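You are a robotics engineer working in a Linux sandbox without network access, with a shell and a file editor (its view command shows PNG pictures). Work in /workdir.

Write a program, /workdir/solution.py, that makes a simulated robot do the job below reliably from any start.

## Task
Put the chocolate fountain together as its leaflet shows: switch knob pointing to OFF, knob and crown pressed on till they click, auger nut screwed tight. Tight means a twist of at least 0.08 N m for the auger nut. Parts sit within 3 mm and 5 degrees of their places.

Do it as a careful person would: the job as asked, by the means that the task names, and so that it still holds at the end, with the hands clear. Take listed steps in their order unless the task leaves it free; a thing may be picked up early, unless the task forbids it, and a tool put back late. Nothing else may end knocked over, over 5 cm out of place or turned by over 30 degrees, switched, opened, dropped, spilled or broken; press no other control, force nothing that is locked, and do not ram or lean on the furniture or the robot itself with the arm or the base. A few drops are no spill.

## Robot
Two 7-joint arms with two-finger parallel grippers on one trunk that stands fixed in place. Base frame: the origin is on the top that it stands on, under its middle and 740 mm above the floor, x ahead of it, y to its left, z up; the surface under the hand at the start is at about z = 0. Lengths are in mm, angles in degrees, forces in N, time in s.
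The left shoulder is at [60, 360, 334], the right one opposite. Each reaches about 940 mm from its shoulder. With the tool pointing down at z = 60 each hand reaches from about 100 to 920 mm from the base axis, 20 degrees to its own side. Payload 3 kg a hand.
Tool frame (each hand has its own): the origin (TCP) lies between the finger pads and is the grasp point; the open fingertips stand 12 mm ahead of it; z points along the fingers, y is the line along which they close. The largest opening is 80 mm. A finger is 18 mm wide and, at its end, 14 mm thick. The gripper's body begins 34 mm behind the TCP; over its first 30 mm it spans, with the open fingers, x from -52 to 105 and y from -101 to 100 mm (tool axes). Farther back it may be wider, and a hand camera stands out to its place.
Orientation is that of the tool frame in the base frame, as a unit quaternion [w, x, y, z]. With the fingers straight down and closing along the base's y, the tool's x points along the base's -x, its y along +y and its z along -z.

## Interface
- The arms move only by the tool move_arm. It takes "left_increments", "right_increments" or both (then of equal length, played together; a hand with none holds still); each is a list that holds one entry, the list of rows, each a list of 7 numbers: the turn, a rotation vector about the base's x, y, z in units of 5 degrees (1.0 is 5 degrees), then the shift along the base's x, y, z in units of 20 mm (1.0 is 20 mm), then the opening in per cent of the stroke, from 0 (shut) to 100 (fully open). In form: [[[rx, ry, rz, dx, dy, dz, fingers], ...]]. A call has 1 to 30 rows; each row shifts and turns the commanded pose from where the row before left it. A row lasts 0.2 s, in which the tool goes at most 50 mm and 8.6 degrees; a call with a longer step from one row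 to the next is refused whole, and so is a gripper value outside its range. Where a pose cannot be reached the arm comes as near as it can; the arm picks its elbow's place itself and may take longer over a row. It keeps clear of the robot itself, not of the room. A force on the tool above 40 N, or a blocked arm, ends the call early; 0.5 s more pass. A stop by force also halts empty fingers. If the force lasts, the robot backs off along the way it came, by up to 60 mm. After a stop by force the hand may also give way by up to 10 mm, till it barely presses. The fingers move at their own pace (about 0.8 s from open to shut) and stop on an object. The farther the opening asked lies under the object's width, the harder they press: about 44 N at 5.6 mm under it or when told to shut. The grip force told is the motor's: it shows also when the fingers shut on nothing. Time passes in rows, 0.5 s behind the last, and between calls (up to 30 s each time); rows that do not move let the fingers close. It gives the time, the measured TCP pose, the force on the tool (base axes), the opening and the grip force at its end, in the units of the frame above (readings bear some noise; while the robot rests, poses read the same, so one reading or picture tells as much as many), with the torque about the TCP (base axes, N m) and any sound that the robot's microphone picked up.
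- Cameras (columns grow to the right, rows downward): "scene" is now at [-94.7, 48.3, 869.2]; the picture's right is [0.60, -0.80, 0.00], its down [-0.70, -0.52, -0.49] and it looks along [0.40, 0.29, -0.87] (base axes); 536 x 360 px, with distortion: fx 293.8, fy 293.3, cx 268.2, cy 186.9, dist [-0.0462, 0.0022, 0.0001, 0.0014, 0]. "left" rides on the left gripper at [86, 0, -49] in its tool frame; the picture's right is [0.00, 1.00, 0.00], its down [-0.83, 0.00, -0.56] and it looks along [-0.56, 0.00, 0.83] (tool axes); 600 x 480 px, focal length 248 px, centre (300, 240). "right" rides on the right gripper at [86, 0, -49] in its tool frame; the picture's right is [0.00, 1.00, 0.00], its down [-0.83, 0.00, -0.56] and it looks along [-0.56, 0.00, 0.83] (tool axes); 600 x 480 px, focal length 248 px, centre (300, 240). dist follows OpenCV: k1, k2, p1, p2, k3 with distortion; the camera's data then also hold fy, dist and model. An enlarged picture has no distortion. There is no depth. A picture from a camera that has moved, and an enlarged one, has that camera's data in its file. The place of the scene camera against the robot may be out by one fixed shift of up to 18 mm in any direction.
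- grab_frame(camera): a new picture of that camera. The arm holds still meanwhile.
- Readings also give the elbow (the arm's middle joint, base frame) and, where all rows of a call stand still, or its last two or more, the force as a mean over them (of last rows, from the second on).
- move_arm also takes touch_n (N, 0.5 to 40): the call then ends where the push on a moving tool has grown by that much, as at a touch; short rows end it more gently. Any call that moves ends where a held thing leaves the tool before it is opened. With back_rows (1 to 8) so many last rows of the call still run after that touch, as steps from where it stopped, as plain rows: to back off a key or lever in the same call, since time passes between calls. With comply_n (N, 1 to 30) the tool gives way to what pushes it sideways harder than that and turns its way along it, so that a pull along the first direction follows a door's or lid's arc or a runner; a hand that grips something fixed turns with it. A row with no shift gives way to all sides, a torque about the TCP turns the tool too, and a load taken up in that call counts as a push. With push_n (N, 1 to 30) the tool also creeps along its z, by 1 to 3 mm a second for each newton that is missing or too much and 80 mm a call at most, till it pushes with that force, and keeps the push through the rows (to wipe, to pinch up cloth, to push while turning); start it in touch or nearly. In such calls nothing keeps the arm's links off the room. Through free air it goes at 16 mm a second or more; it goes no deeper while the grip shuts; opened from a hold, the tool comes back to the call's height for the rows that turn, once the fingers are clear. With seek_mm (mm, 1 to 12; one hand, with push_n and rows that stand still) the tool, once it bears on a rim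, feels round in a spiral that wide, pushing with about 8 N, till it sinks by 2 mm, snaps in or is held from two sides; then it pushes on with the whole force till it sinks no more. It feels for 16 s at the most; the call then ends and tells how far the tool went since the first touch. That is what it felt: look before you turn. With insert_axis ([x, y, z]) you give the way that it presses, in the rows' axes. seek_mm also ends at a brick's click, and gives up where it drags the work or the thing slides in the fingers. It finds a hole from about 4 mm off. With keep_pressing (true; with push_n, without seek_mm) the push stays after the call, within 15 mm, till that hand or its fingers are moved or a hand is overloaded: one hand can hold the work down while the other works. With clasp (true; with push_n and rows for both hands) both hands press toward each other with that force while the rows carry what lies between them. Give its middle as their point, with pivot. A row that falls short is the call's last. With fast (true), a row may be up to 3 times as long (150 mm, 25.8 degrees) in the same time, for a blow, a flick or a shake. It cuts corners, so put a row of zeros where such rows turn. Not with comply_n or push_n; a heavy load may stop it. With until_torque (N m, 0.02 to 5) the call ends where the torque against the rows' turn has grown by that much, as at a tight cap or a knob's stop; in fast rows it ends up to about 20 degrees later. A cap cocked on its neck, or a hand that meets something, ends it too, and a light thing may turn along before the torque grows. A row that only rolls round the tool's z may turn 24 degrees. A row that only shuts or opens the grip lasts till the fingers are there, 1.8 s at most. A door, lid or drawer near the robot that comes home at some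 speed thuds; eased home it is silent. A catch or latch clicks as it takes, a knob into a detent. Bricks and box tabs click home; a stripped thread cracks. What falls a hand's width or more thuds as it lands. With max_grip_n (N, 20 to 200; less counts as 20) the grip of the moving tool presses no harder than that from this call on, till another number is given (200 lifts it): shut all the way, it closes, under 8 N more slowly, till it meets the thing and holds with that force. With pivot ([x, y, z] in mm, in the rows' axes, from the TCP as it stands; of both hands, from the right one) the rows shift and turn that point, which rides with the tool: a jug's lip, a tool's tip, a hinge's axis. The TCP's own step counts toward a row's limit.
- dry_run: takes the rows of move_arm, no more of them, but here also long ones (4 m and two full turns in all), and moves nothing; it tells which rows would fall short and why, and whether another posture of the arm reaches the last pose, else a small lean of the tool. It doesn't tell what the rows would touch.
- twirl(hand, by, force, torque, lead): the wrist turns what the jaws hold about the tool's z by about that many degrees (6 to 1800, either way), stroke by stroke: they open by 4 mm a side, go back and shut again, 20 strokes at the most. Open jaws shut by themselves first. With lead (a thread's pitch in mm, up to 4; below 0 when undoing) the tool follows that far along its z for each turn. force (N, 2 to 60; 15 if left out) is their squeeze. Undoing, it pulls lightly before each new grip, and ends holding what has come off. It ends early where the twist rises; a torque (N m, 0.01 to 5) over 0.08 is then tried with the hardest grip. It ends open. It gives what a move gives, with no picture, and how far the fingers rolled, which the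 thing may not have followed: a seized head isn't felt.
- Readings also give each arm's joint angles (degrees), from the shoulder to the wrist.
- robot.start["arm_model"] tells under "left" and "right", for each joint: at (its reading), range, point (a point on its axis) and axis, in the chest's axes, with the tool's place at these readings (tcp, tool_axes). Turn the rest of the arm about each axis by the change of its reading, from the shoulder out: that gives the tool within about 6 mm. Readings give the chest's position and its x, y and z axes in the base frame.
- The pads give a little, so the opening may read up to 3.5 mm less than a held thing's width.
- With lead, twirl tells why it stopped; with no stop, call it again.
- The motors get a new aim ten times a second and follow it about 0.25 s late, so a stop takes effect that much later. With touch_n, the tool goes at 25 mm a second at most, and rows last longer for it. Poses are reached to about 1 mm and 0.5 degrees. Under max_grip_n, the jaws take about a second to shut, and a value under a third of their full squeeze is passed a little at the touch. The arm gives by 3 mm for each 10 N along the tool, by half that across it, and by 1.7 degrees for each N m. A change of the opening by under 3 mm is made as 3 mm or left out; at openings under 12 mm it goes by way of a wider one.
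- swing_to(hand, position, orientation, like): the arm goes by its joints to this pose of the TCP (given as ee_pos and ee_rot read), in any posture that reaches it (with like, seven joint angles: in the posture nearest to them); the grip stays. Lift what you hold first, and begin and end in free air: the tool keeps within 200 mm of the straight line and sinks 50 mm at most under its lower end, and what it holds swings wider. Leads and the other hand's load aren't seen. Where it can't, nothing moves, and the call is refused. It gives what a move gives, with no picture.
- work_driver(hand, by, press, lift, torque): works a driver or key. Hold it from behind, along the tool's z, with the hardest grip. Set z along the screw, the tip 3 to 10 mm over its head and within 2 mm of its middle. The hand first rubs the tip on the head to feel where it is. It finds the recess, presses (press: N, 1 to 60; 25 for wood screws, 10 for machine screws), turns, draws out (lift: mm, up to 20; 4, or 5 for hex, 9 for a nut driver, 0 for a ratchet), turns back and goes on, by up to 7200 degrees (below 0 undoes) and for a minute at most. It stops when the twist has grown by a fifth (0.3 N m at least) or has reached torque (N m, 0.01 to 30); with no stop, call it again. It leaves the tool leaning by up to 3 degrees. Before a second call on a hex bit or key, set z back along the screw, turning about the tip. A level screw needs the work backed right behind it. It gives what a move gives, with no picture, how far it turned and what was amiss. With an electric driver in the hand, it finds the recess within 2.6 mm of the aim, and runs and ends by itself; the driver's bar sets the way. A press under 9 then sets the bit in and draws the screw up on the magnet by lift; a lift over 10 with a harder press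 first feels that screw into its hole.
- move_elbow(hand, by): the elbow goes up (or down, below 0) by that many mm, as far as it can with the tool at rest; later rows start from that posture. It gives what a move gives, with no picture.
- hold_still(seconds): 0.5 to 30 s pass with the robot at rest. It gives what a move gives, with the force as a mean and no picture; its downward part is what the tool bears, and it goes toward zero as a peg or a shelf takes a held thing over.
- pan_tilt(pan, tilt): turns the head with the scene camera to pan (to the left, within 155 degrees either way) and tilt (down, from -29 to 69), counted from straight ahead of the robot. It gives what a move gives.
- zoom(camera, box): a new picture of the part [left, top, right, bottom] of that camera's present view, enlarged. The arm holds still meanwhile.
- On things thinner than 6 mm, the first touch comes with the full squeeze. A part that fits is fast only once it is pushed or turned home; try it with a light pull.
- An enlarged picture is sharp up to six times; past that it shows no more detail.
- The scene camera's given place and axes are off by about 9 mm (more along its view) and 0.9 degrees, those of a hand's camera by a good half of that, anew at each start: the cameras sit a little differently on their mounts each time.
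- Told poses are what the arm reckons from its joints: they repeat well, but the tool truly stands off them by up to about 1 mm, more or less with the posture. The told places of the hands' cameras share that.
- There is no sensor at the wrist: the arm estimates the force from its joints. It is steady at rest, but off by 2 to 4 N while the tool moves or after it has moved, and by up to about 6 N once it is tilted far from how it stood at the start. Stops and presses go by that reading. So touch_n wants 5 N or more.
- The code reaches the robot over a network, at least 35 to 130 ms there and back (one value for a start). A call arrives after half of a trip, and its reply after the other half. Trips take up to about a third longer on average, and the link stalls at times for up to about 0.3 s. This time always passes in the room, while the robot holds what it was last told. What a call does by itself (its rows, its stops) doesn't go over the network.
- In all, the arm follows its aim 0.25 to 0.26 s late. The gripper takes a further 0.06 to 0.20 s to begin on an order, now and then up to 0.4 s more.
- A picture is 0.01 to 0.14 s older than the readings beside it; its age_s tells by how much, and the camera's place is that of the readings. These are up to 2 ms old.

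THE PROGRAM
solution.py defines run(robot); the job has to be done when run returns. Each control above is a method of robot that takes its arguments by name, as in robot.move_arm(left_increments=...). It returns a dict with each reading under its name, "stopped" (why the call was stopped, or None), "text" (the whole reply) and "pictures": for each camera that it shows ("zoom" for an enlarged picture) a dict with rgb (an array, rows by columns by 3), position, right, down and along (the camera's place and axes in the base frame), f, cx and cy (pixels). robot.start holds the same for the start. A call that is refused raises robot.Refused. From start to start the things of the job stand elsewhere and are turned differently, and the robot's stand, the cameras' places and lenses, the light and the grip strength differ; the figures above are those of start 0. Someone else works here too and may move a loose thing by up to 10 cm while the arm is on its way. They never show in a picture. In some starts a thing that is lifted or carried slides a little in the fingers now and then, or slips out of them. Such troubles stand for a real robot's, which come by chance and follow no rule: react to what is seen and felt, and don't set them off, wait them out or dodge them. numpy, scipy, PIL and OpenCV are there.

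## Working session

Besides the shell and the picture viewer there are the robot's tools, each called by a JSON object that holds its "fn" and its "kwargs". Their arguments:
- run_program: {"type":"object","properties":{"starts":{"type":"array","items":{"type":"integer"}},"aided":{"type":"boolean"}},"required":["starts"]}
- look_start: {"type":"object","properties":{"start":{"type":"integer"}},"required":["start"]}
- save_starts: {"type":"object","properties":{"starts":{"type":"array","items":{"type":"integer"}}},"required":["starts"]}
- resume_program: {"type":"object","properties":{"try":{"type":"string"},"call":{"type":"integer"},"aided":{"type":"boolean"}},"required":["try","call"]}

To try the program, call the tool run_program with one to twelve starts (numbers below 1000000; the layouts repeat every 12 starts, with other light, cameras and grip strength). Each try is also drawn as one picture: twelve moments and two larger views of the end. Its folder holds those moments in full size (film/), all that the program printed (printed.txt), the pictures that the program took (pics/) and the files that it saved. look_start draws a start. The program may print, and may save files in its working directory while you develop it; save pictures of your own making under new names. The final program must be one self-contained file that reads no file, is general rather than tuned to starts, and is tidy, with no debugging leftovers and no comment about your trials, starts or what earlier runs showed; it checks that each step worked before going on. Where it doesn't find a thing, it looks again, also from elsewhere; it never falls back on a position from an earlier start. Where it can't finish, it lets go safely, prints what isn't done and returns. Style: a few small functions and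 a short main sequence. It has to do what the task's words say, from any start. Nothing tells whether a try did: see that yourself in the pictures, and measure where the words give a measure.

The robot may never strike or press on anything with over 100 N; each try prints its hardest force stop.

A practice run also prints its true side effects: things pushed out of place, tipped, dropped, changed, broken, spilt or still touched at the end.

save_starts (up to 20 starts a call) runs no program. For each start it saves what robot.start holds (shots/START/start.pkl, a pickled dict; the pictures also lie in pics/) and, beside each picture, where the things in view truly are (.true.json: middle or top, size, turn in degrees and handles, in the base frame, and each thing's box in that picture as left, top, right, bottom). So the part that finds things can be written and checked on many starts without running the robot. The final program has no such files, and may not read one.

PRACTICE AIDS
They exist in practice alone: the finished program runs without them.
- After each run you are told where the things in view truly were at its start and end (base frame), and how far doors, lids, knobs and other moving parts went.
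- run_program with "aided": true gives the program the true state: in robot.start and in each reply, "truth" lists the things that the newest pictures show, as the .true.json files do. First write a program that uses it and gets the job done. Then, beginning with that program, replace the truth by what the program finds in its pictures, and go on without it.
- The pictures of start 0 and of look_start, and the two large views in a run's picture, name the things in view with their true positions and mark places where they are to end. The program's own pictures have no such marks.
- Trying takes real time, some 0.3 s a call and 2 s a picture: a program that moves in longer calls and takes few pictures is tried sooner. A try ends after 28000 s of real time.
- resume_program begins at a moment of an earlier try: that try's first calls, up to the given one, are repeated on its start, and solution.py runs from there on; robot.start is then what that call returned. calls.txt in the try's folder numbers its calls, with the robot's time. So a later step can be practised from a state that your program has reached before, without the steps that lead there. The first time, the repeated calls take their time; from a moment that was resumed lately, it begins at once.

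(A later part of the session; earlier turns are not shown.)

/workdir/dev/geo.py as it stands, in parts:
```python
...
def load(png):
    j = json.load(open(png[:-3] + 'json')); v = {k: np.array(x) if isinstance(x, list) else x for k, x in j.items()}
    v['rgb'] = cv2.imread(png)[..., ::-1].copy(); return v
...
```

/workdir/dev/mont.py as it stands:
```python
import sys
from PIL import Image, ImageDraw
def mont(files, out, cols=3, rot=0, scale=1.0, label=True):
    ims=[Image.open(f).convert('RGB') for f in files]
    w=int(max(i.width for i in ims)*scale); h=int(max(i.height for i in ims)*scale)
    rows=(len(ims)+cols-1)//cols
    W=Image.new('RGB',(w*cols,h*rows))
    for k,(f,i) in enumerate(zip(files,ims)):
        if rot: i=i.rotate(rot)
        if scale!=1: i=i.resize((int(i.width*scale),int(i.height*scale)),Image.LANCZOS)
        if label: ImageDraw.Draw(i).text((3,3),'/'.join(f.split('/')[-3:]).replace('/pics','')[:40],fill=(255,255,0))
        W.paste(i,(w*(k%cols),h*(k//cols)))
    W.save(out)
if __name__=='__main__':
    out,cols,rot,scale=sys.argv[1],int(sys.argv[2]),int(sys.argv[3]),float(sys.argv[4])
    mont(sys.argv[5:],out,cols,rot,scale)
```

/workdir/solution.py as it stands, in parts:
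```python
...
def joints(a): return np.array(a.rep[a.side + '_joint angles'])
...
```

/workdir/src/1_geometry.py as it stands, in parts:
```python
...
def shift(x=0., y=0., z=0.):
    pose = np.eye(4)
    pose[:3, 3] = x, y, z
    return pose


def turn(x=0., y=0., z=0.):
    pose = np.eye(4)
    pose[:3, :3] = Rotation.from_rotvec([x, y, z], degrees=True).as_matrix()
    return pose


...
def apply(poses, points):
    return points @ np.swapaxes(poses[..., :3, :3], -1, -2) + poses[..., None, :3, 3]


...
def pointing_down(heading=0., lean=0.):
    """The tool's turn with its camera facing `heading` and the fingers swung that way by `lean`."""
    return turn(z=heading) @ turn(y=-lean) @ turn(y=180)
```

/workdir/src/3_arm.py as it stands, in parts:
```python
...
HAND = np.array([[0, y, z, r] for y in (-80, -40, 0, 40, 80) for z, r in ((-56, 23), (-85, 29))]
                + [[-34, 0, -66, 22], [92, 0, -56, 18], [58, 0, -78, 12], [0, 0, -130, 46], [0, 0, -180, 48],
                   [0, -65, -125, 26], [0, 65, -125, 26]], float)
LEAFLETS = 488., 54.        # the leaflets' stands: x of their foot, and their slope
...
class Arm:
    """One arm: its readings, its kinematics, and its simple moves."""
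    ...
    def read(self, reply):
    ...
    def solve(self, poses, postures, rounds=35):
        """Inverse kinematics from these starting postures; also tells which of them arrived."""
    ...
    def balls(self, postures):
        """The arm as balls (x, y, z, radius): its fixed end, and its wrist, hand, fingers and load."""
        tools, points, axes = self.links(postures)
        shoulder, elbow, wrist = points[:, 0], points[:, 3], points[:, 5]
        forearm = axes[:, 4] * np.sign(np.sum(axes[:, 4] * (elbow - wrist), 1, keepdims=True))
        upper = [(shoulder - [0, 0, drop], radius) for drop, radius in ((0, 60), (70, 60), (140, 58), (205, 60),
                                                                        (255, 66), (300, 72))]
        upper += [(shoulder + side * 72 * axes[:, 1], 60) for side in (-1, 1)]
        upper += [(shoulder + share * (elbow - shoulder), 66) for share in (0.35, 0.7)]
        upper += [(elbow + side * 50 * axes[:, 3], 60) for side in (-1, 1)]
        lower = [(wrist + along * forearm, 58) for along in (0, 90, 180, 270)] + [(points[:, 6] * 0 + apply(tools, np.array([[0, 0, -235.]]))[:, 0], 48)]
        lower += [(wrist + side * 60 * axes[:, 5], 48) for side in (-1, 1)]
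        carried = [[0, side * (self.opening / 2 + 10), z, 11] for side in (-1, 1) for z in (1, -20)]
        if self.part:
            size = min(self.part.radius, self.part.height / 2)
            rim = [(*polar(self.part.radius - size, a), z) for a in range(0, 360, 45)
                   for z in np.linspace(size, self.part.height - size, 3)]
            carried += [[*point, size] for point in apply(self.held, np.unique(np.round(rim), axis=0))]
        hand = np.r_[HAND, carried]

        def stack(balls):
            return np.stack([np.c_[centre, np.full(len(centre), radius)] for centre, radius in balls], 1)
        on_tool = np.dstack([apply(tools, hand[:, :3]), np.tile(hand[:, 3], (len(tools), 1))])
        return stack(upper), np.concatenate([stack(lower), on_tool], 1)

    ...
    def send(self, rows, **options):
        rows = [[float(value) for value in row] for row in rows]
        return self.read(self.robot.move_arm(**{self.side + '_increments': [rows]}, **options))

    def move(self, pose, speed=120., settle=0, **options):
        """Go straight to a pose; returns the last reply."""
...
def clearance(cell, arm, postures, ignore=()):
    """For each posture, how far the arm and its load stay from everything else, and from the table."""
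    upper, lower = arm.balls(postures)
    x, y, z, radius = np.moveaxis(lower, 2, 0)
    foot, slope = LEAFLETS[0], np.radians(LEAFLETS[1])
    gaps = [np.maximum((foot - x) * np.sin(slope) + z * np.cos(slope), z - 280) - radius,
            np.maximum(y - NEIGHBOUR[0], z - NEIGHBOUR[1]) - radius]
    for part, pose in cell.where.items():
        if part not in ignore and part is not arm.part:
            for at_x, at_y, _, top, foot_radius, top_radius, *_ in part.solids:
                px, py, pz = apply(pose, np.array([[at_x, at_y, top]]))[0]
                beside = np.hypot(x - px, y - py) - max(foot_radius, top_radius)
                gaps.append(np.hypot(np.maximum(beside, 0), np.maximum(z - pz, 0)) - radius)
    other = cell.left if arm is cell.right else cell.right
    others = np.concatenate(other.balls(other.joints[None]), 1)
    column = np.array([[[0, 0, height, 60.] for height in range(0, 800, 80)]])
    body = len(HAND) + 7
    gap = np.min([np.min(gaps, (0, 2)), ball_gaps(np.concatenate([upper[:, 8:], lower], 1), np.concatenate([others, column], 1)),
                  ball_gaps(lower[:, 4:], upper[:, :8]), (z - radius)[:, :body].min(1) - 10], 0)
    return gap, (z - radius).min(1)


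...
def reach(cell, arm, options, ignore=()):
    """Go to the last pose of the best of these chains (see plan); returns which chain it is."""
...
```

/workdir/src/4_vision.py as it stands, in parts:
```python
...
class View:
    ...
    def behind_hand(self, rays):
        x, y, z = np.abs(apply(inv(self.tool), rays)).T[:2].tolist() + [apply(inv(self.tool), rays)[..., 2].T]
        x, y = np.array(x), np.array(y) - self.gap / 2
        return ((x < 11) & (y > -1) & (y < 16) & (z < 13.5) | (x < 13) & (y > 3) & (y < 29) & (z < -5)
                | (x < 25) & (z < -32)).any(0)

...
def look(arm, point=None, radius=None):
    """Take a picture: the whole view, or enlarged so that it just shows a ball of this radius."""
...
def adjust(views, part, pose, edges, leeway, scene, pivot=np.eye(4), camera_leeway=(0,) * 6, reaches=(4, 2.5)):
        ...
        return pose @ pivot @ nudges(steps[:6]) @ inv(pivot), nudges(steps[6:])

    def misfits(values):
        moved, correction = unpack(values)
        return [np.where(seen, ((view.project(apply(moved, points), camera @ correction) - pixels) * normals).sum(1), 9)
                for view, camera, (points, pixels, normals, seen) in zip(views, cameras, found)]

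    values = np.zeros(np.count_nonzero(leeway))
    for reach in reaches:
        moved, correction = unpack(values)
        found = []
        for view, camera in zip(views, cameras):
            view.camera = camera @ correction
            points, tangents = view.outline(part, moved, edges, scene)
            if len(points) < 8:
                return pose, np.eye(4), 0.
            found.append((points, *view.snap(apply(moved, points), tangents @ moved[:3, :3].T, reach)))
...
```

View /workdir/v/m.png

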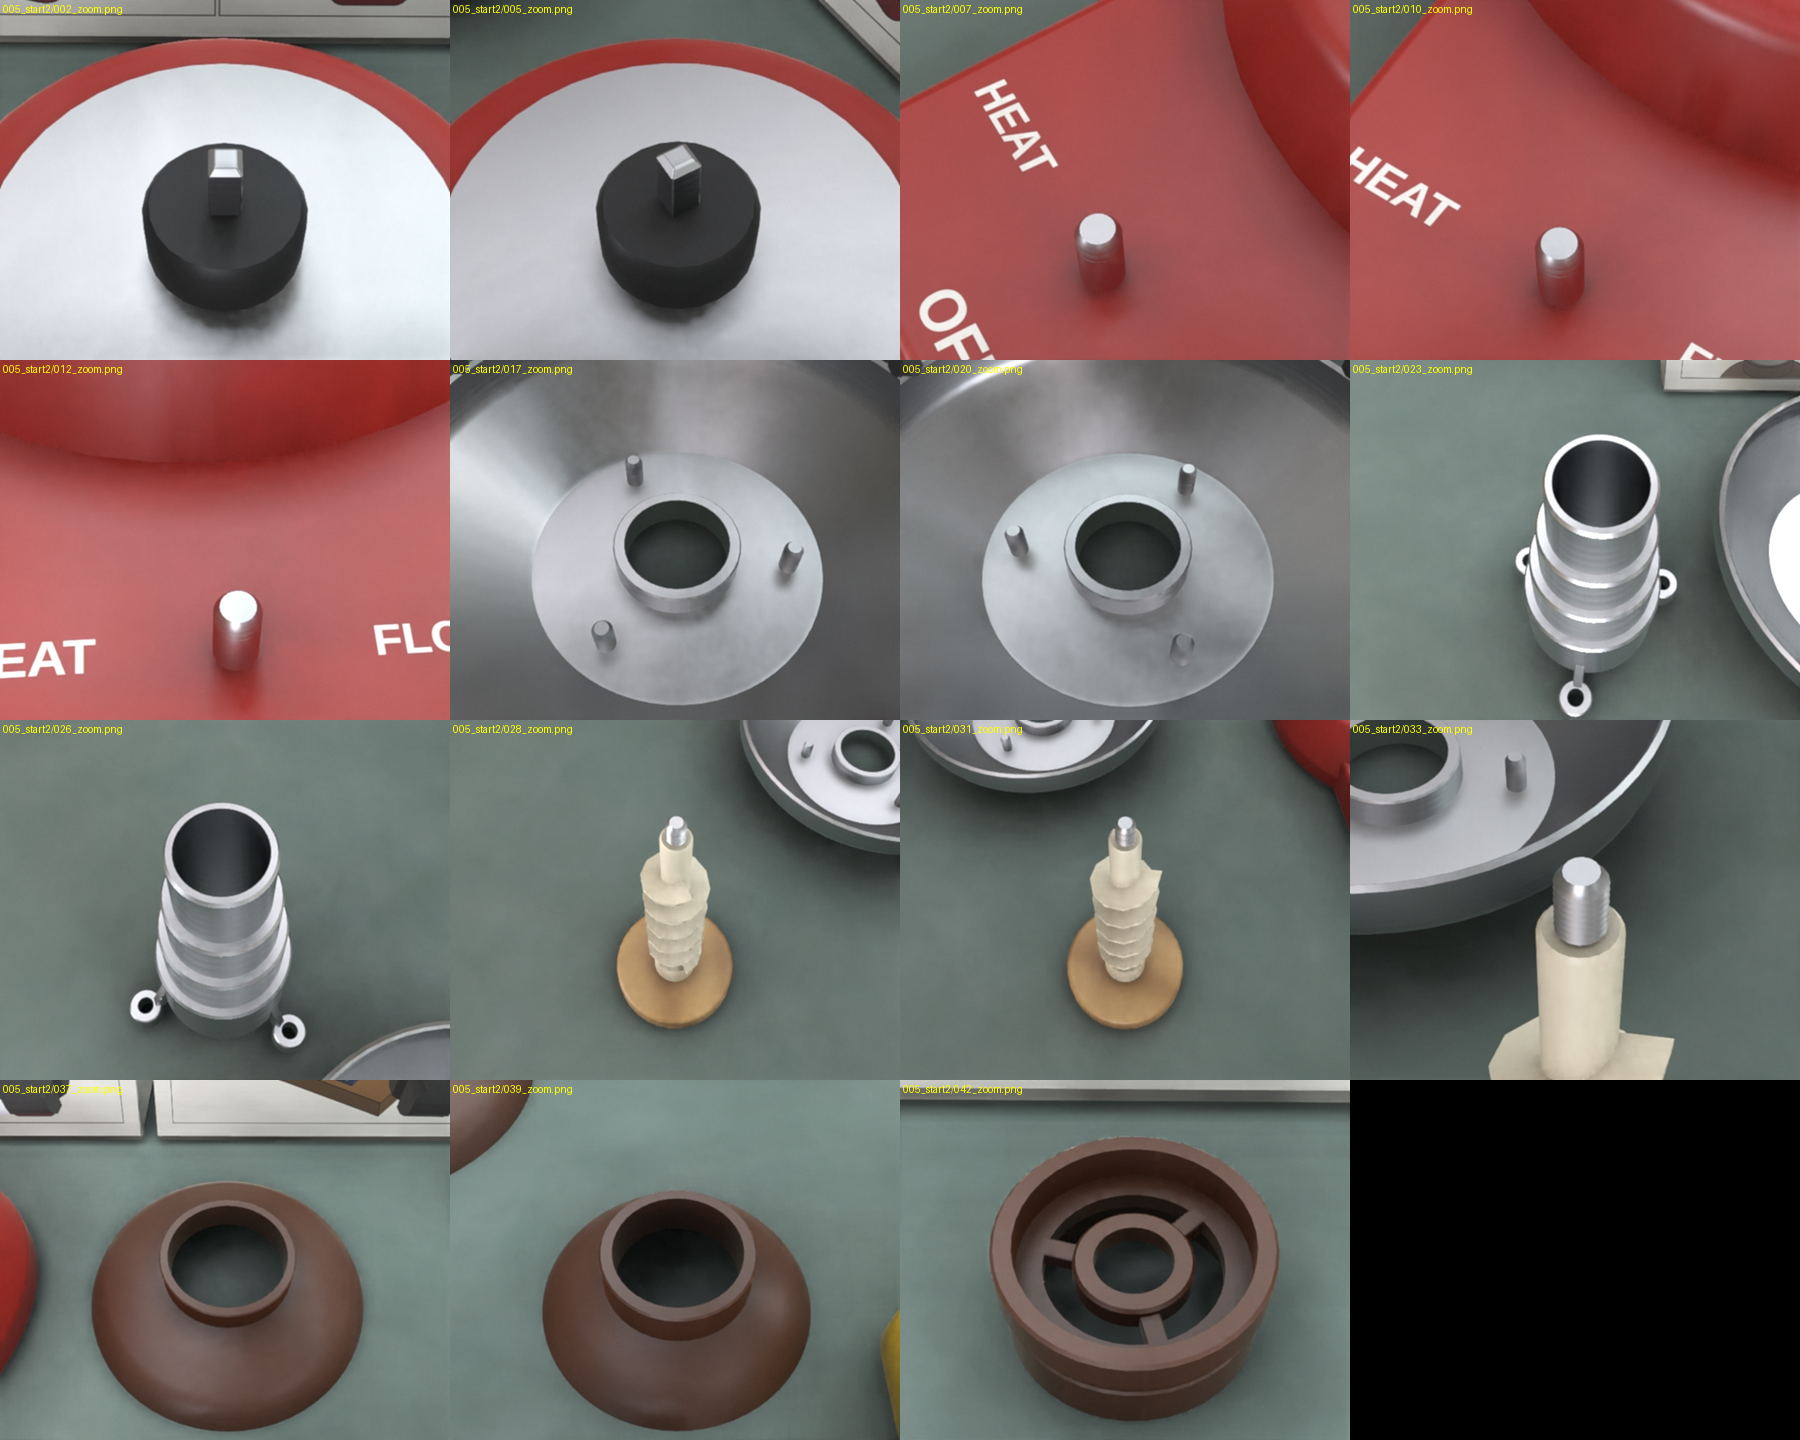

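```bash
cd /workdir && df -h . | tail -1; cat runs/008_start2/calls.txt | head -12; cat runs/005_start2/pics/002_zoom.json; python3 - <<'E'
import pickle,json,glob
s=pickle.load(open('shots/2/start.pkl','rb'))
print(s.keys()); print(s['text'][:1500])
for k in range(12):
    T={}
    for f in glob.glob(f'shots/{k}/pics/*.true.json'):
        for t in json.load(open(f))['things']: T[t['name']]=t
    s=pickle.load(open(f'shots/{k}/start.pkl','rb'))
    print(k, s['left_ee_pos'], s['right_ee_pos'], {n:[int(v) for v in T[n]['centre'][:2]]+[int(T[n]['yaw'])] for n in ['fountain base','switch knob','auger nut','medium tier','auger','tower','crown'] if n in T})
print(T.keys()); print([t for n,t in T.items() if 'tray' in n or 'stand' in n])
E
```

```text
/dev/vda        252G  1.5G   80G   2% /
1 1.4 s swing_to
2 2.4 s hold_still
3 3.5 s hold_still
4 4.5 s hold_still
5 5.2 s move_arm
6 6.0 s move_arm
7 6.7 s move_arm
8 7.5 s move_arm
9 8.2 s move_arm
10 9.0 s move_arm
11 9.7 s move_arm
12 10.5 s move_arm
{"position": [298.7, 466.5, 189.0], "right": [0.0003, 1.0, 0.0002], "down": [0.8272, -0.0004, 0.562], "along": [0.562, 0.0, -0.8272], "f": 991.1, "cx": 304.0, "cy": 212.0, "age_s": 0.028}dict_keys(['stopped', 'text', 't', 'left_ee_pos', 'left_ee_rot', 'left_wrist_force', 'left_torque', 'left_finger_gap', 'left_grip_force', 'left_joint angles', 'left_elbow', 'right_ee_pos', 'right_ee_rot', 'right_wrist_force', 'right_torque', 'right_finger_gap', 'right_grip_force', 'right_joint angles', 'right_elbow', 'chest position', 'chest axes', 'head pan, tilt', 'pictures', 'arm_model'])
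t: 0.0
left_ee_pos: [368.5, 488.4, 346.8]
left_ee_rot: [0.0, 0.0, 1.0, 0.0]
left_wrist_force: [0.0, 0.0, 0.0]
left_torque: [0.0, 0.0, 0.0]
left_finger_gap: 79.9
left_grip_force: 0.1
left_joint angles: [-21.3, -39.9, -1.2, 153.1, -0.8, 66.8, -21.9]
left_elbow: [-70.0, 310.9, 628.9]
right_ee_pos: [484.9, 12.4, 341.5]
right_ee_rot: [0.0, 0.0, 1.0, 0.0]
right_wrist_force: [0.0, 0.0, 0.0]
right_torque: [0.0, 0.0, 0.0]
right_finger_gap: 79.9
right_grip_force: 0.1
right_joint angles: [36.3, 2.6, 5.0, 113.9, -0.3, 63.5, 41.4]
right_elbow: [132.9, -296.9, 645.9]
chest position: [-0.1, -0.0, 334.0]
chest axes: [[1.0, 0.0, 0.0], [0.0, 1.0, 0.0], [0.0, 0.0, 1.0]]
head pan, tilt: [31.8, 53.2]
0 [68.9, 779.6, 334.8] [484.7, 20.9, 258.9] {'fountain base': [334, 467, -92], 'switch knob': [110, 253, -20], 'auger nut': [175, 554, -99], 'medium tier': [217, 311, -100], 'auger': [199, 650, -86], 'tower': [236, 808, -31], 'crown': [402, 175, -70]}
1 [68.3, 779.7, 257.7] [561.9, 16.5, 285.9] {'fountain base': [345, 480, -94], 'switch knob': [170, 248, 8], 'auger nut': [185, 471, -77], 'medium tier': [269, 330, -95], 'auger': [223, 688, -52], 'tower': [121, 655, -57], 'crown': [416, 200, -81]}
2 [368.5, 488.4, 346.8] [484.9, 12.4, 341.5] {'fountain base': [357, 466, -89], 'switch knob': [208, 216, -46], 'medium tier': [208, 315, -103], 'auger': [219, 636, -93], 'tower': [367, 831, -39], 'crown': [449, 161, -75]}
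3 [69.0, 780.0, 343.5] [562.1, 19.1, 357.9] {'fountain base': [357, 477, -96], 'switch knob': [100, 240, 0], 'auger nut': [189, 508, -119], 'medium tier': [215, 317, -82], 'auger': [174, 642, -59], 'tower': [133, 739, -3], 'crown': [439, 185, -76]}
4 [69.2, 779.4, 329.2] [642.6, 5.3, 360.8] {'fountain base': [351, 479, -96], 'switch knob': [168, 284, -39], 'auger nut': [194, 560, -106], 'medium tier': [263, 315, -80], 'auger': [233, 641, -64], 'tower': [140, 680, -16], 'crown': [446, 157, -67]}
5 [68.8, 779.9, 363.6] [579.8, 20.0, 259.5] {'fountain base': [355, 470, -87], 'switch knob': [133, 256, -13], 'auger nut': [190, 501, -107], 'medium tier': [258, 304, -85], 'auger': [192, 628, -78], 'tower': [314, 837, -58], 'crown': [391, 209, -82]}
6 [415.1, 487.3, 363.7] [519.4, 65.5, 312.1] {'fountain base': [354, 481, -94], 'switch knob': [140, 257, -24], 'medium tier': [261, 298, -89], 'crown': [408, 202, -92]}
7 [69.0, 779.9, 264.5] [553.8, 1.1, 319.7] {'fountain base': [338, 490, -90], 'switch knob': [135, 210, -33], 'medium tier': [195, 337, -87], 'auger': [220, 659, -71], 'tower': [116, 635, -36], 'crown': [418, 232, -108]}
8 [68.9, 779.6, 332.6] [484.7, 25.1, 279.9] {'fountain base': [316, 471, -91], 'switch knob': [126, 226, -22], 'auger nut': [205, 581, -103], 'medium tier': [250, 327, -90], 'auger': [181, 654, -81], 'tower': [202, 754, -71], 'crown': [392, 152, -55]}
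9 [69.1, 779.3, 363.4] [588.1, 59.8, 324.1] {'fountain base': [351, 480, -91], 'switch knob': [215, 218, -48], 'auger nut': [154, 492, -67], 'medium tier': [232, 315, -77], 'auger': [215, 649, -76], 'tower': [201, 794, -52], 'crown': [439, 192, -95]}
10 [442.4, 505.5, 332.3] [579.7, 75.1, 335.4] {'fountain base': [355, 476, -85], 'switch knob': [163, 190, -35], 'medium tier': [234, 307, -102], 'crown': [440, 188, -73]}
11 [69.4, 780.0, 326.3] [551.3, 16.7, 350.3] {'fountain base': [355, 481, -89], 'switch knob': [231, 196, 4], 'auger nut': [174, 524, -102], 'medium tier': [221, 333, -98], 'auger': [147, 621, -42], 'tower': [222, 766, -42], 'crown': [403, 138, -91]}
dict_keys(['fountain base', 'steel basin', 'auger', 'tower', 'large tier', 'medium tier', 'small tier', 'switch knob', 'crown', 'auger nut', 'pump leaflet', 'thumb nut', 'prize wheel leaflet', 'drying stand', 'clamp ring'])
[{'name': 'drying stand', 'centre': [147.0, 621.0, 12.0], 'size': [56.0, 56.0, 24.0], 'yaw': -62.0, 'tilt': 0, 'foot_top_z': [0.0, 24.0], 'box': [179, 178, 218, 213]}]
```

```bash
cd /workdir && python3 - <<'E'
import re
s=open('src/3_arm.py').read()
s=s.replace("""        lower = [(wrist + along * forearm, 58) for along in (0, 90, 180, 270)] + [(points[:, 6] * 0 + apply(tools, np.array([[0, 0, -235.]]))[:, 0], 48)]
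""","""        lower = [(wrist + along * forearm, 58) for along in (0, 90, 180, 270)]
""")
s=s.replace("""                + [[-34, 0, -66, 22], [92, 0, -56, 18], [58, 0, -78, 12], [0, 0, -130, 46], [0, 0, -180, 48],
                   [0, -65, -125, 26], [0, 65, -125, 26]], float)""","""                + [[-34, 0, -66, 22], [92, 0, -56, 18], [58, 0, -78, 12], [0, 0, -130, 46], [0, 0, -180, 48],
                   [0, 0, -235, 48], [0, -65, -125, 26], [0, 65, -125, 26]], float)""")
s=s.replace("body = len(HAND) + 7","body = len(HAND) + 6")
open('src/3_arm.py','w').write(s)
s=open('src/4_vision.py').read()
s=s.replace("""        x, y, z = np.abs(apply(inv(self.tool), rays)).T[:2].tolist() + [apply(inv(self.tool), rays)[..., 2].T]
        x, y = np.array(x), np.array(y) - self.gap / 2
        return ((x < 11) & (y > -1) & (y < 16) & (z < 13.5) | (x < 13) & (y > 3) & (y < 29) & (z < -5)
                | (x < 25) & (z < -32)).any(0)""","""        x, y, z = np.moveaxis(apply(inv(self.tool), rays), -1, 0)
        x, y = np.abs(x), np.abs(y) - self.gap / 2
        return ((x < 11) & (y > -1) & (y < 16) & (z < 13.5) | (x < 13) & (y > 3) & (y < 29) & (z < -5)
                | (x < 25) & (z < -32)).any(-1)""")
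open('src/4_vision.py','w').write(s)
E
cat > src/5_job.py <<'E'


# ---------------------------------------------------------------- the workplace

class Cell:
    """The robot, and where the parts are known to be."""

    def __init__(self, robot):
        self.robot, self.rng = robot, np.random.default_rng(0)
        self.left, self.right = Arm(robot, 'left'), Arm(robot, 'right')
        self.where = {}


PARKING = {'left': shift(-120, 800, 400) @ pointing_down(112), 'right': shift(400, -260, 400) @ pointing_down(0)}
LOOKOUTS = [shift(325, y, 325) @ pointing_down(0, -20) for y in (270, 480, 680)]


def park(cell, arm):
    reach(cell, arm, [[PARKING[arm.side]]])
E
cat > dev/build.sh <<'E'
#!/bin/bash
# dev/build.sh [extra dev files...] : concatenates the sources (and dev files) into solution.py
cd /workdir
cat src/[0-9]*.py "$@" > solution.py
cat src/[0-9]*.py > dev/prog.py
python3 -m pyflakes solution.py 2>/dev/null; python3 -c "import ast;ast.parse(open('solution.py').read())"; wc -l solution.py
E
chmod +x dev/build.sh
cat > dev/mock.py <<'E'
import pickle, json, glob, sys, time, numpy as np
sys.path.insert(0, '/workdir/dev')
import prog as P
from scipy.spatial.transform import Rotation
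np.set_printoptions(precision=1, suppress=True, linewidth=170)
class Mock:
    class Refused(Exception): pass
    def __init__(s, k):
        s.start = pickle.load(open(f'/workdir/shots/{k}/start.pkl', 'rb'))
        s.state = dict(s.start); s.kin = {side: P.Arm(s, side) for side in ('left', 'right')}; s.calls = 0; s.verbose = True
    def put(s, side, pose, q):
        x, y, z, w = Rotation.from_matrix(pose[:3, :3]).as_quat()
        s.state.update({side + '_ee_pos': pose[:3, 3].tolist(), side + '_ee_rot': [w, x, y, z], side + '_joint angles': list(q)})
        s.kin[side].read(s.state); s.calls += 1
        return dict(s.state)
    def swing_to(s, hand, position, orientation, like):
        pose = P.shift(*position); w, x, y, z = orientation; pose[:3, :3] = Rotation.from_quat([x, y, z, w]).as_matrix()
        if s.verbose: print('  swing', hand, np.array(position), np.array(like))
        return s.put(hand, pose, like)
    def play(s, kw):
        side = 'left' if 'left_increments' in kw else 'right'; a = s.kin[side]; pose, q, ok = a.pose.copy(), a.joints[None], True
        for r in kw[side + '_increments'][0]:
            pose[:3, :3] = P.turn(*np.array(r[:3]) * 5)[:3, :3] @ pose[:3, :3]; pose[:3, 3] += np.array(r[3:6]) * 20
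            q, arr = a.solve(pose[None], q, 6); ok &= bool(arr[0])
        return side, pose, q[0], ok
    def dry_run(s, **kw): return {'text': 'in reach' if s.play(kw)[3] else 'short'}
    def move_arm(s, **kw): return s.put(*s.play(kw)[:3])
def truth(k):
    T = {}
    for f in glob.glob(f'/workdir/shots/{k}/pics/*.true.json'):
        for t in json.load(open(f))['things']: T[t['name']] = t
    return T
E
dev/build.sh; cat > dev/t1.py <<'E'
from mock import *
for k in (0,2,4):
    r=Mock(k); c=P.Cell(r); t=time.time()
    P.park(c,c.right)
    for l in P.LOOKOUTS: P.reach(c,c.left,[[l]])
    P.park(c,c.left)
    print(k,time.time()-t)
E
cd dev && python3 t1.py
```

```text
596 solution.py
  swing right [ 400. -260.  400.] [ 18.5 -37.2  -1.7 143.5  -1.1  73.7  17.4]
  swing left [325. 270. 325.] [ 17.5 -35.8  -2.1 151.1   4.2  83.9  14.8]
  swing left [325. 480. 325.] [-18.8 -33.9  -0.9 149.9  -7.1  83.  -17.5]
  swing left [325. 680. 325.] [-45.3 -13.9   1.  133.4 -14.1  75.5 -39.1]
  swing left [-120.  800.  400.] [-110.1  -14.9   -1.9  124.9   -0.5   70.     0.2]
0 1.9513862133026123
  swing right [ 400. -260.  400.] [ 18.5 -37.2  -1.7 143.5  -1.1  73.7  17.4]
  swing left [325. 270. 325.] [ 17.5 -35.8  -2.1 151.1   4.2  83.9  14.8]
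  swing left [325. 480. 325.] [-18.8 -33.9  -0.9 149.9  -7.1  83.  -17.5]
  swing left [325. 680. 325.] [-45.3 -13.9   1.  133.4 -14.1  75.4 -39. ]
  swing left [-120.  800.  400.] [-110.1  -15.    -1.9  124.9   -0.5   70.     0.2]
2 1.036931037902832
  swing right [ 400. -260.  400.] [ 18.5 -37.2  -1.7 143.5  -1.1  73.7  17.4]
  swing left [325. 270. 325.] [ 17.5 -35.8  -2.1 151.1   4.2  83.9  14.8]
  swing left [325. 480. 325.] [-18.8 -33.9  -0.9 149.9  -7.1  83.  -17.5]
  swing left [325. 680. 325.] [-45.3 -13.9   1.  133.4 -14.1  75.4 -39.1]
  swing left [-120.  800.  400.] [-110.1  -14.9   -1.9  124.9   -0.5   70.     0.2]
4 2.136018753051758
```

```bash
cd /workdir && head -20 runs/008_start2/printed.txt; cat > dev/dbg.py <<'E'


# ================================================================ development hooks
import pickle, time, traceback, os
np.set_printoptions(precision=2, suppress=True, linewidth=190)


class Rec:
    """Counts calls, remembers truth and picture metadata."""

    def __init__(s, robot, n=0):
        s.real, s.n, s.start, s.Refused, s.T, s.meta, s.last, s.t = robot, n, robot.start, robot.Refused, {}, [], robot.start, 0
        s.note(robot.start)

    def note(s, rep):
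        t = rep.get('truth') or []
        for thing in (t['things'] if isinstance(t, dict) else t):
            s.T[thing['name']] = thing
        s.t = rep.get('t', s.t)

    def __getattr__(s, name):
        def call(**kw):
            try:
                rep = getattr(s.real, name)(**kw)
            except s.Refused as e:
                s.n += 1
                print(f'[{s.n}] {name} REFUSED {e}')
                raise
            s.n += 1
            s.note(rep)
            if 'left_ee_pos' in rep:
                s.last = rep
            if rep.get('pictures'):
                s.meta.append(dict(n=s.n, side=kw.get('camera'), key=list(rep['pictures'])[0], truth=rep.get('truth'),
                                   gap={k: s.last[k + '_finger_gap'] for k in ('left', 'right')}))
            extra = {k: v for k, v in rep.items() if k not in s.start and k not in ('truth', 'pictures')}
            if rep.get('stopped') or extra or name == 'twirl':
                print(f'[{s.n}] t={s.t} {name} stopped={rep.get("stopped")} {extra}')
            return rep
        return call


def true_pose(rec, part):
    t = rec.T[{'base': 'fountain base', 'basin': 'steel basin'}.get(part.name, part.name)]
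    x, y, z = t['centre']
    if part is BASE:
        return shift(x, y) @ turn(z=t['yaw'] - 90) @ shift(-27.5)
    return shift(x, y, t['foot_top_z'][0]) @ turn(z=t['yaw'])
E
cat > dev/x1.py <<'E'


def run(robot):
    rec = Rec(robot)
    try:
        cell = Cell(rec)
        park(cell, cell.right)
        arm = cell.left
        for pose in (LOOKOUTS if arm.pose[1, 3] < 400 else LOOKOUTS[::-1]):
            reach(cell, arm, [[pose]])
            arm.move(pose, settle=1)
            look(arm)
        base = true_pose(rec, BASE)
        for part in STEPS + [BASE, STAND]:
            cell.where[part] = true_pose(rec, part)
        for z, heading in ((230, -90), (230, 0), (230, 90), (110, 90), (110, 0), (110, -90)):
            pose = shift(*base[:2, 3], z) @ pointing_down(heading)
            reach(cell, arm, [[pose]])
            arm.move(pose, settle=1)
            look(arm, base[:3, 3] + [0, 0, 52], 52)
    except Exception:
        traceback.print_exc()
    print('t', rec.t, 'calls', rec.n)
    pickle.dump(rec.meta, open('meta.pkl', 'wb'))
E
dev/build.sh dev/dbg.py dev/x1.py
```

```text
swing 1.4 [379.8, 600.4, 249.5] [-0.23, 0.11, 0.0] [0.1, 0.9, 1.8]
hold 2.4 [379.8, 600.2, 249.8] [0.0, 0.0, 0.0] [0.0, 0.8, 1.9]
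hold 3.5 [379.8, 600.2, 249.7] [0.0, 0.0, 0.0] [0.2, 0.8, 1.8]
hold 4.5 [379.8, 600.2, 249.7] [0.0, 0.0, 0.0] [0.2, 0.8, 2.1]
zero 5.2 [379.8, 600.2, 249.7] [0.0, 0.0, 0.0] [0.0, 0.8, 1.9]
zero 6.0 [379.8, 600.2, 249.7] [0.0, 0.0, 0.0] [0.2, 1.0, 1.9]
zero 6.7 [379.8, 600.2, 249.7] [0.0, 0.0, 0.0] [0.0, 1.1, 1.8]
+0.3x 7.5 [379.8, 600.1, 249.7] [0.0, 0.0, 0.0] [0.3, 0.6, 2.1]
+0.3x 8.2 [380.6, 600.4, 249.7] [0.0, 0.0, 0.0] [0.1, 1.4, 1.9]
+0.3x 9.0 [380.6, 600.4, 249.6] [0.0, 0.0, 0.0] [0.1, 1.5, 1.8]
+0.3x 9.7 [381.1, 599.7, 249.6] [0.0, 0.0, 0.0] [0.2, 0.4, 1.9]
+0.3x 10.5 [381.1, 599.7, 249.6] [0.0, 0.0, 0.0] [-0.1, 0.4, 2.0]
hold 11.5 [381.1, 599.7, 249.6] [0.0, 0.0, 0.0] [0.0, 0.5, 1.8]
hold 12.6 [381.1, 599.7, 249.6] [0.0, 0.0, 0.0] [0.1, 0.5, 2.2]
go 13.6 [400.1, 640.3, 200.2] [-0.23, 0.11, 0.0] [0.6, 1.0, 2.2]
hold 14.6 [400.0, 640.4, 200.5] [0.0, 0.0, 0.0] [0.4, 1.0, 2.2]
hold 15.7 [400.0, 640.4, 200.5] [0.0, 0.0, 0.0] [0.6, 1.0, 2.1]
fix 16.6 [400.0, 640.4, 200.5] [0.0, 0.0, 0.0] [0.6, 1.1, 2.0]
fix 17.5 [400.5, 639.3, 199.3] [0.0, 0.0, 0.0] [-0.8, 0.7, 2.0]
fix 18.5 [400.2, 640.0, 200.4] [0.0, 0.0, 0.0] [0.6, 0.4, 2.1]
668 solution.py
```

{"fn": "run_program", "kwargs": {"starts": [0], "aided": true}}

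```text
start 0: the program ran to its end; ended at 37 s after 29 calls; force stops 0; side effects: none; picture: runs/009_start0/film.png
truly, at the start (base frame, mm): fountain base middle [334.0, 467.0, 40.0], turned -92.0 degrees; steel basin middle [385.0, 690.0, 22.0], turned -65.0 degrees; auger middle [199.0, 650.0, 79.0], turned -86.0 degrees; tower middle [236.0, 808.0, 65.0], turned -31.0 degrees; large tier middle [400.0, 310.0, 13.0], turned -90.0 degrees; medium tier middle [217.0, 311.0, 13.0], turned -100.0 degrees; small tier middle [310.0, 195.0, 12.0], turned -90.0 degrees; switch knob middle [110.0, 253.0, 9.0], turned -20.0 degrees; crown middle [402.0, 175.0, 9.0], turned -70.0 degrees; auger nut middle [175.0, 554.0, 12.0], turned -99.0 degrees; pump leaflet middle [589.0, 140.0, 133.0], turned -90.0 degrees; thumb nut middle [309.0, -76.0, 123.0], turned -90.0 degrees; thumb nut middle [265.0, 1.0, 123.0], turned -90.0 degrees; clamp ring middle [265.0, -39.0, 116.0], turned -90.0 degrees; pump housing middle [265.0, -67.0, 97.0], turned -90.0 degrees; thumb nut middle [221.0, -76.0, 123.0], turned -90.0 degrees
truly, at the end (base frame, mm): fountain base middle [334.0, 467.0, 40.0], turned -92.0 degrees; steel basin middle [385.0, 690.0, 22.0], turned -65.0 degrees; auger middle [199.0, 650.0, 79.0], turned -86.0 degrees; tower middle [236.0, 808.0, 65.0], turned -31.0 degrees; large tier middle [400.0, 310.0, 13.0], turned -90.0 degrees; medium tier middle [217.0, 311.0, 13.0], turned -100.0 degrees; small tier middle [310.0, 195.0, 12.0], turned -90.0 degrees; switch knob middle [110.0, 253.0, 9.0], turned -20.0 degrees; crown middle [402.0, 175.0, 9.0], turned -70.0 degrees; auger nut middle [175.0, 554.0, 12.0], turned -99.0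 degrees; fountain leaflet middle [589.0, 570.0, 133.0], turned -90.0 degrees; drying stand middle [199.0, 650.0, 12.0], turned -106.0 degrees; thumb nut middle [309.0, -76.0, 123.0], turned -90.0 degrees; thumb nut middle [221.0, -76.0, 123.0], turned -90.0 degrees; clamp ring middle [265.0, -39.0, 116.0], turned -90.0 degrees; pump housing middle [265.0, -67.0, 97.0], turned -90.0 degrees
[3] t=5.1 move_arm stopped=None {'left_mean force': [-0.58, 0.93, 1.69], 'right_mean force': [0.32, 0.02, 0.47], "left joints allow a turn about the tool's z of": [170.0, -160.0]}
[4] t=5.1 grab_frame stopped=None {'taken': ''}
[6] t=7.8 move_arm stopped=None {'left_mean force': [0.51, 0.57, 0.29], 'right_mean force': [0.37, -0.11, 0.36], "left joints allow a turn about the tool's z of": [250.0, -200.0]}
[7] t=7.8 grab_frame stopped=None {'taken': ''}
[9] t=10.8 move_arm stopped=None {'left_mean force': [0.01, 1.42, 2.23], 'right_mean force': [0.34, -0.11, 0.33], "left joints allow a turn about the tool's z of": [290.0, -140.0]}
[10] t=10.8 grab_frame stopped=None {'taken': ''}
[12] t=14.5 move_arm stopped=None {'left_mean force': [-1.88, 1.64, -0.17], 'right_mean force': [0.4, -0.08, 0.31], "left joints allow a turn about the tool's z of": [150.0, -270.0]}
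[13] t=14.5 zoom stopped=None {'4.40 times; it has an f, cx and cy of its own': ''}
[15] t=18.4 move_arm stopped=None {'left_mean force': [-2.08, -0.24, 1.24], 'right_mean force': [0.44, -0.09, 0.38], "left joints allow a turn about the tool's z of": [240.0, -180.0]}
[16] t=18.4 zoom stopped=None {'4.38 times; it has an f, cx and cy of its own': ''}
[18] t=22.0 move_arm stopped=None {'left_mean force': [-1.82, 0.83, 0.61], 'right_mean force': [0.46, -0.09, 0.4], "left joints allow a turn about the tool's z of": [320.0, -90.0]}
[19] t=22.0 zoom stopped=None {'4.40 times; it has an f, cx and cy of its own': ''}
[22] t=28.8 move_arm stopped=None {'left_mean force': [-1.68, 0.31, 0.96], 'right_mean force': [0.49, -0.1, 0.44], "left joints allow a turn about the tool's z of": [230.0, -100.0]}
[23] t=28.8 zoom stopped=None {'2.53 times; it has an f, cx and cy of its own': ''}
[25] t=32.9 move_arm stopped=None {'left_mean force': [-1.76, 0.72, 0.37], 'right_mean force': [0.46, -0.12, 0.44], "left joints allow a turn about the tool's z of": [170.0, -190.0]}
[26] t=32.9 zoom stopped=None {'2.54 times; it has an f, cx and cy of its own': ''}
[28] t=36.8 move_arm stopped=None {'left_mean force': [-1.3, 2.59, 0.69], 'right_mean force': [0.46, -0.1, 0.46], "left joints allow a turn about the tool's z of": [80.0, -280.0]}
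[29] t=36.8 zoom stopped=None {'2.55 times; it has an f, cx and cy of its own': ''}
t 36.8 calls 29
```

```bash
cd /workdir && python3 - <<'E'
s=open('dev/dbg.py').read()
s=s.replace("if k not in s.start and k not in ('truth', 'pictures')}","if k not in s.start and k not in ('truth', 'pictures', 'taken')\n                     and not any(w in k for w in ('mean force', 'joints allow', 'of its own', 'times'))}")
open('dev/dbg.py','w').write(s)
E
dev/build.sh dev/dbg.py dev/x1.py; python3 dev/mont.py v/m.png 3 180 1 runs/009_start0/pics/0{04,07,10}_left.png runs/009_start0/pics/0{13,16,19,23,26,29}_zoom.png
```

```text
669 solution.py
Traceback (most recent call last):
  File "/workdir/dev/mont.py", line 16, in <module>
    mont(sys.argv[5:],out,cols,rot,scale)
    ~~~~^^^^^^^^^^^^^^^^^^^^^^^^^^^^^^^^^
  File "/workdir/dev/mont.py", line 4, in mont
    ims=[Image.open(f).convert('RGB') for f in files]
         ~~~~~~~~~~^^^
    fp = builtins.open(filename, "rb")
FileNotFoundError: [Errno 2] No such file or directory: 'runs/009_start0/pics/004_left.png'
```

View /workdir/v/m.png

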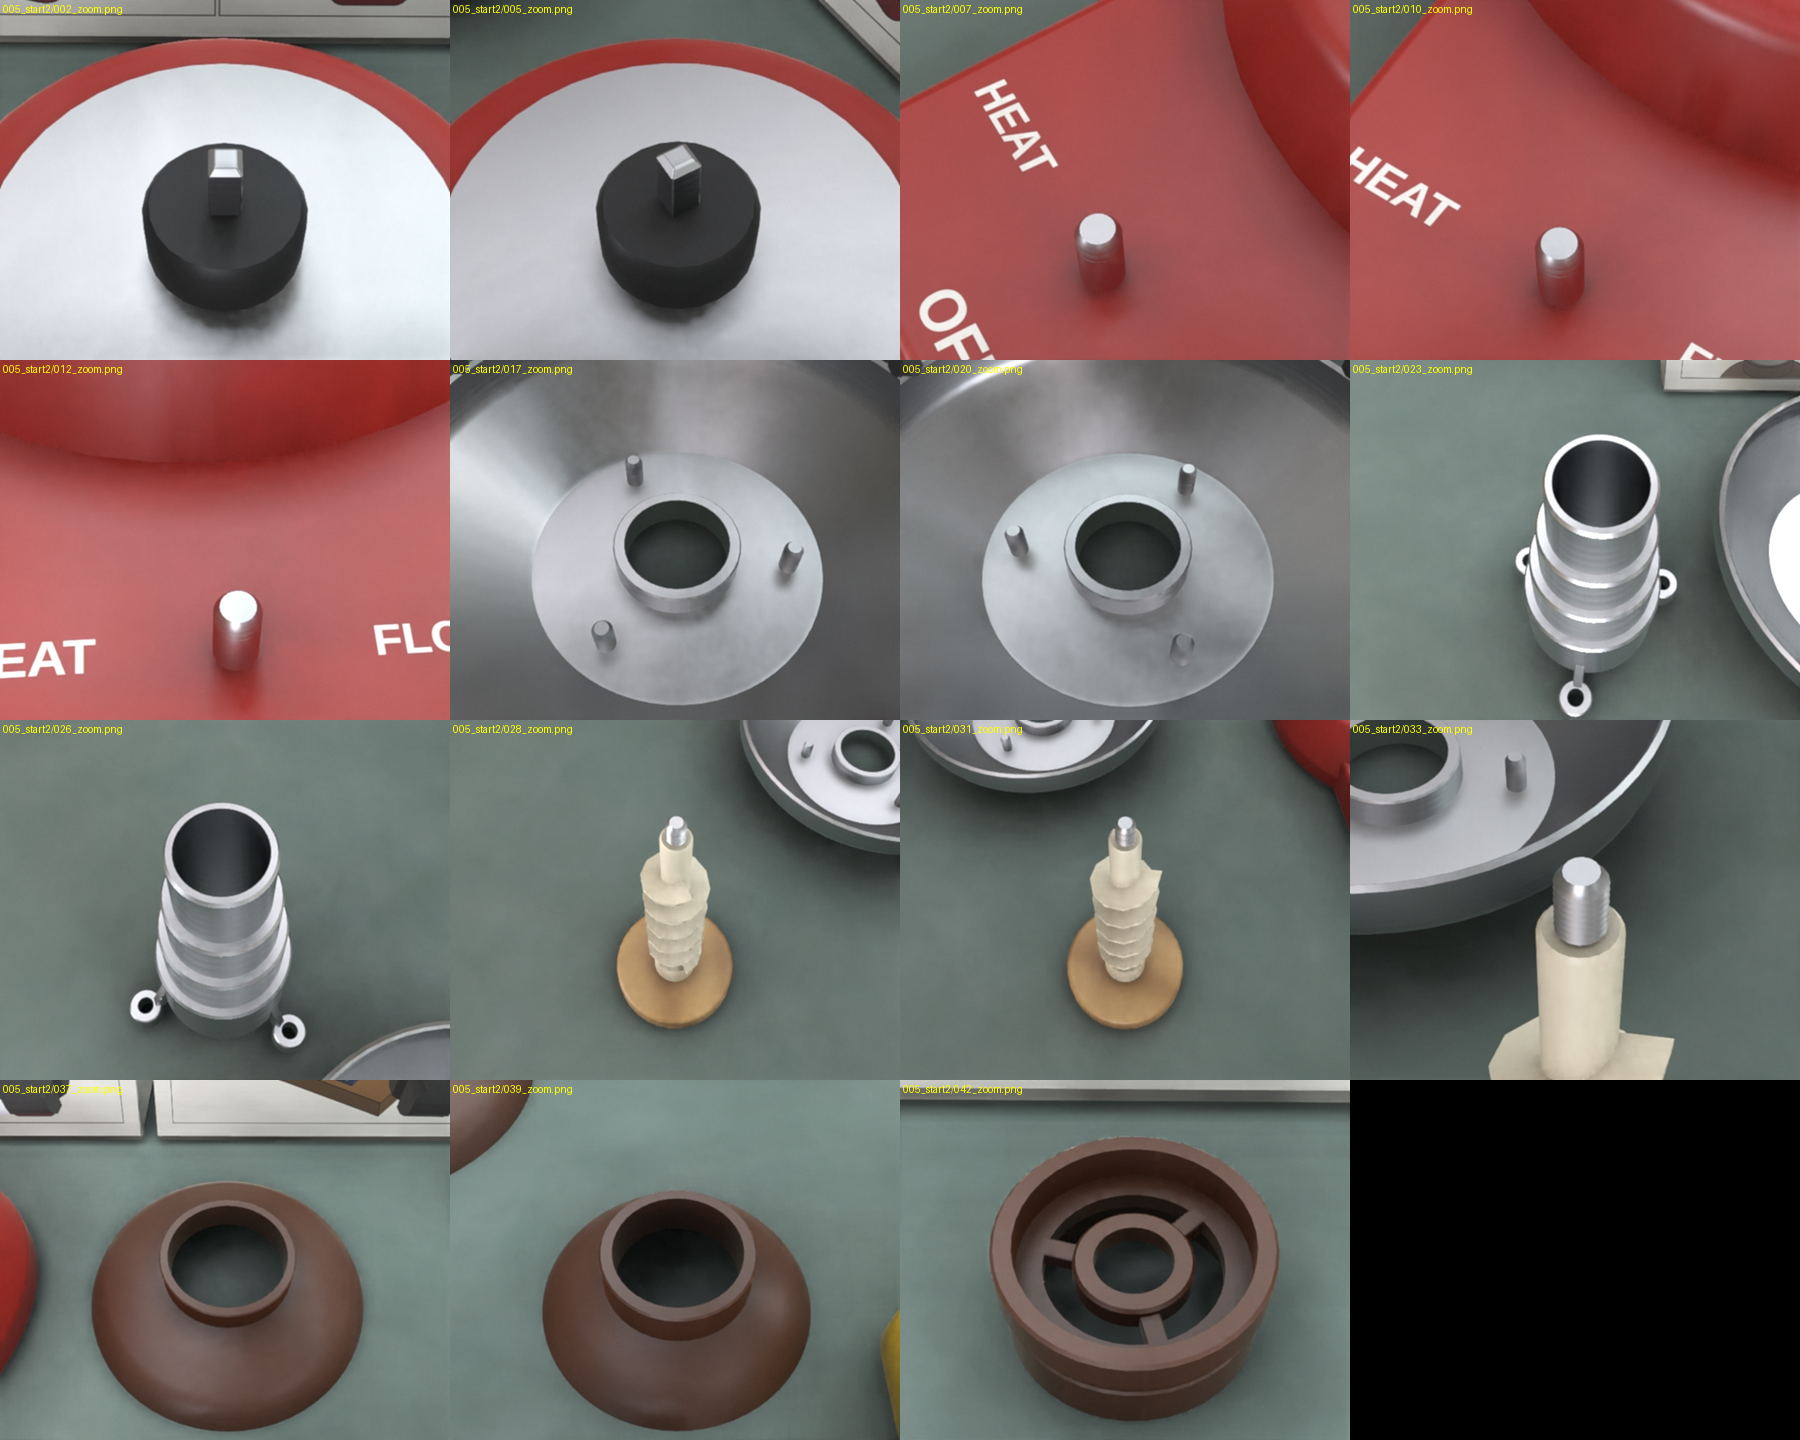

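```bash
cd /workdir && ls runs/009_start0 runs/009_start0/pics; cat runs/009_start0/calls.txt | tr '\n' ';'
```

```text
runs/009_start0:
calls.txt
film
film.png
meta.pkl
pics
printed.txt
solution.py

runs/009_start0/pics:
000_left.json
000_left.png
000_right.json
000_right.png
000_scene.json
000_scene.png
005_left.json
005_left.png
008_left.json
008_left.png
012_left.json
012_left.png
015_zoom.json
015_zoom.png
019_zoom.json
019_zoom.png
022_zoom.json
022_zoom.png
027_zoom.json
027_zoom.png
031_zoom.json
031_zoom.png
034_zoom.json
034_zoom.png
1 2.1 s swing_to;2 4.2 s swing_to;3 5.1 s move_arm;4 5.2 s grab_frame;5 6.8 s swing_to;6 7.8 s move_arm;7 7.9 s grab_frame;8 9.8 s swing_to;9 10.8 s move_arm;10 10.8 s grab_frame;11 13.6 s swing_to;12 14.5 s move_arm;13 14.6 s zoom;14 17.4 s swing_to;15 18.4 s move_arm;16 18.5 s zoom;17 21.1 s swing_to;18 22.0 s move_arm;19 22.1 s zoom;20 26.3 s swing_to;21 27.9 s swing_to;22 28.8 s move_arm;23 28.9 s zoom;24 31.9 s swing_to;25 32.9 s move_arm;26 33.0 s zoom;27 35.9 s swing_to;28 36.8 s move_arm;29 36.9 s zoom;
```

```bash
cd /workdir && python3 dev/mont.py v/m.png 3 180 1 $(ls runs/009_start0/pics/*.png | grep -v /000_)
```

```text
(no output)
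```

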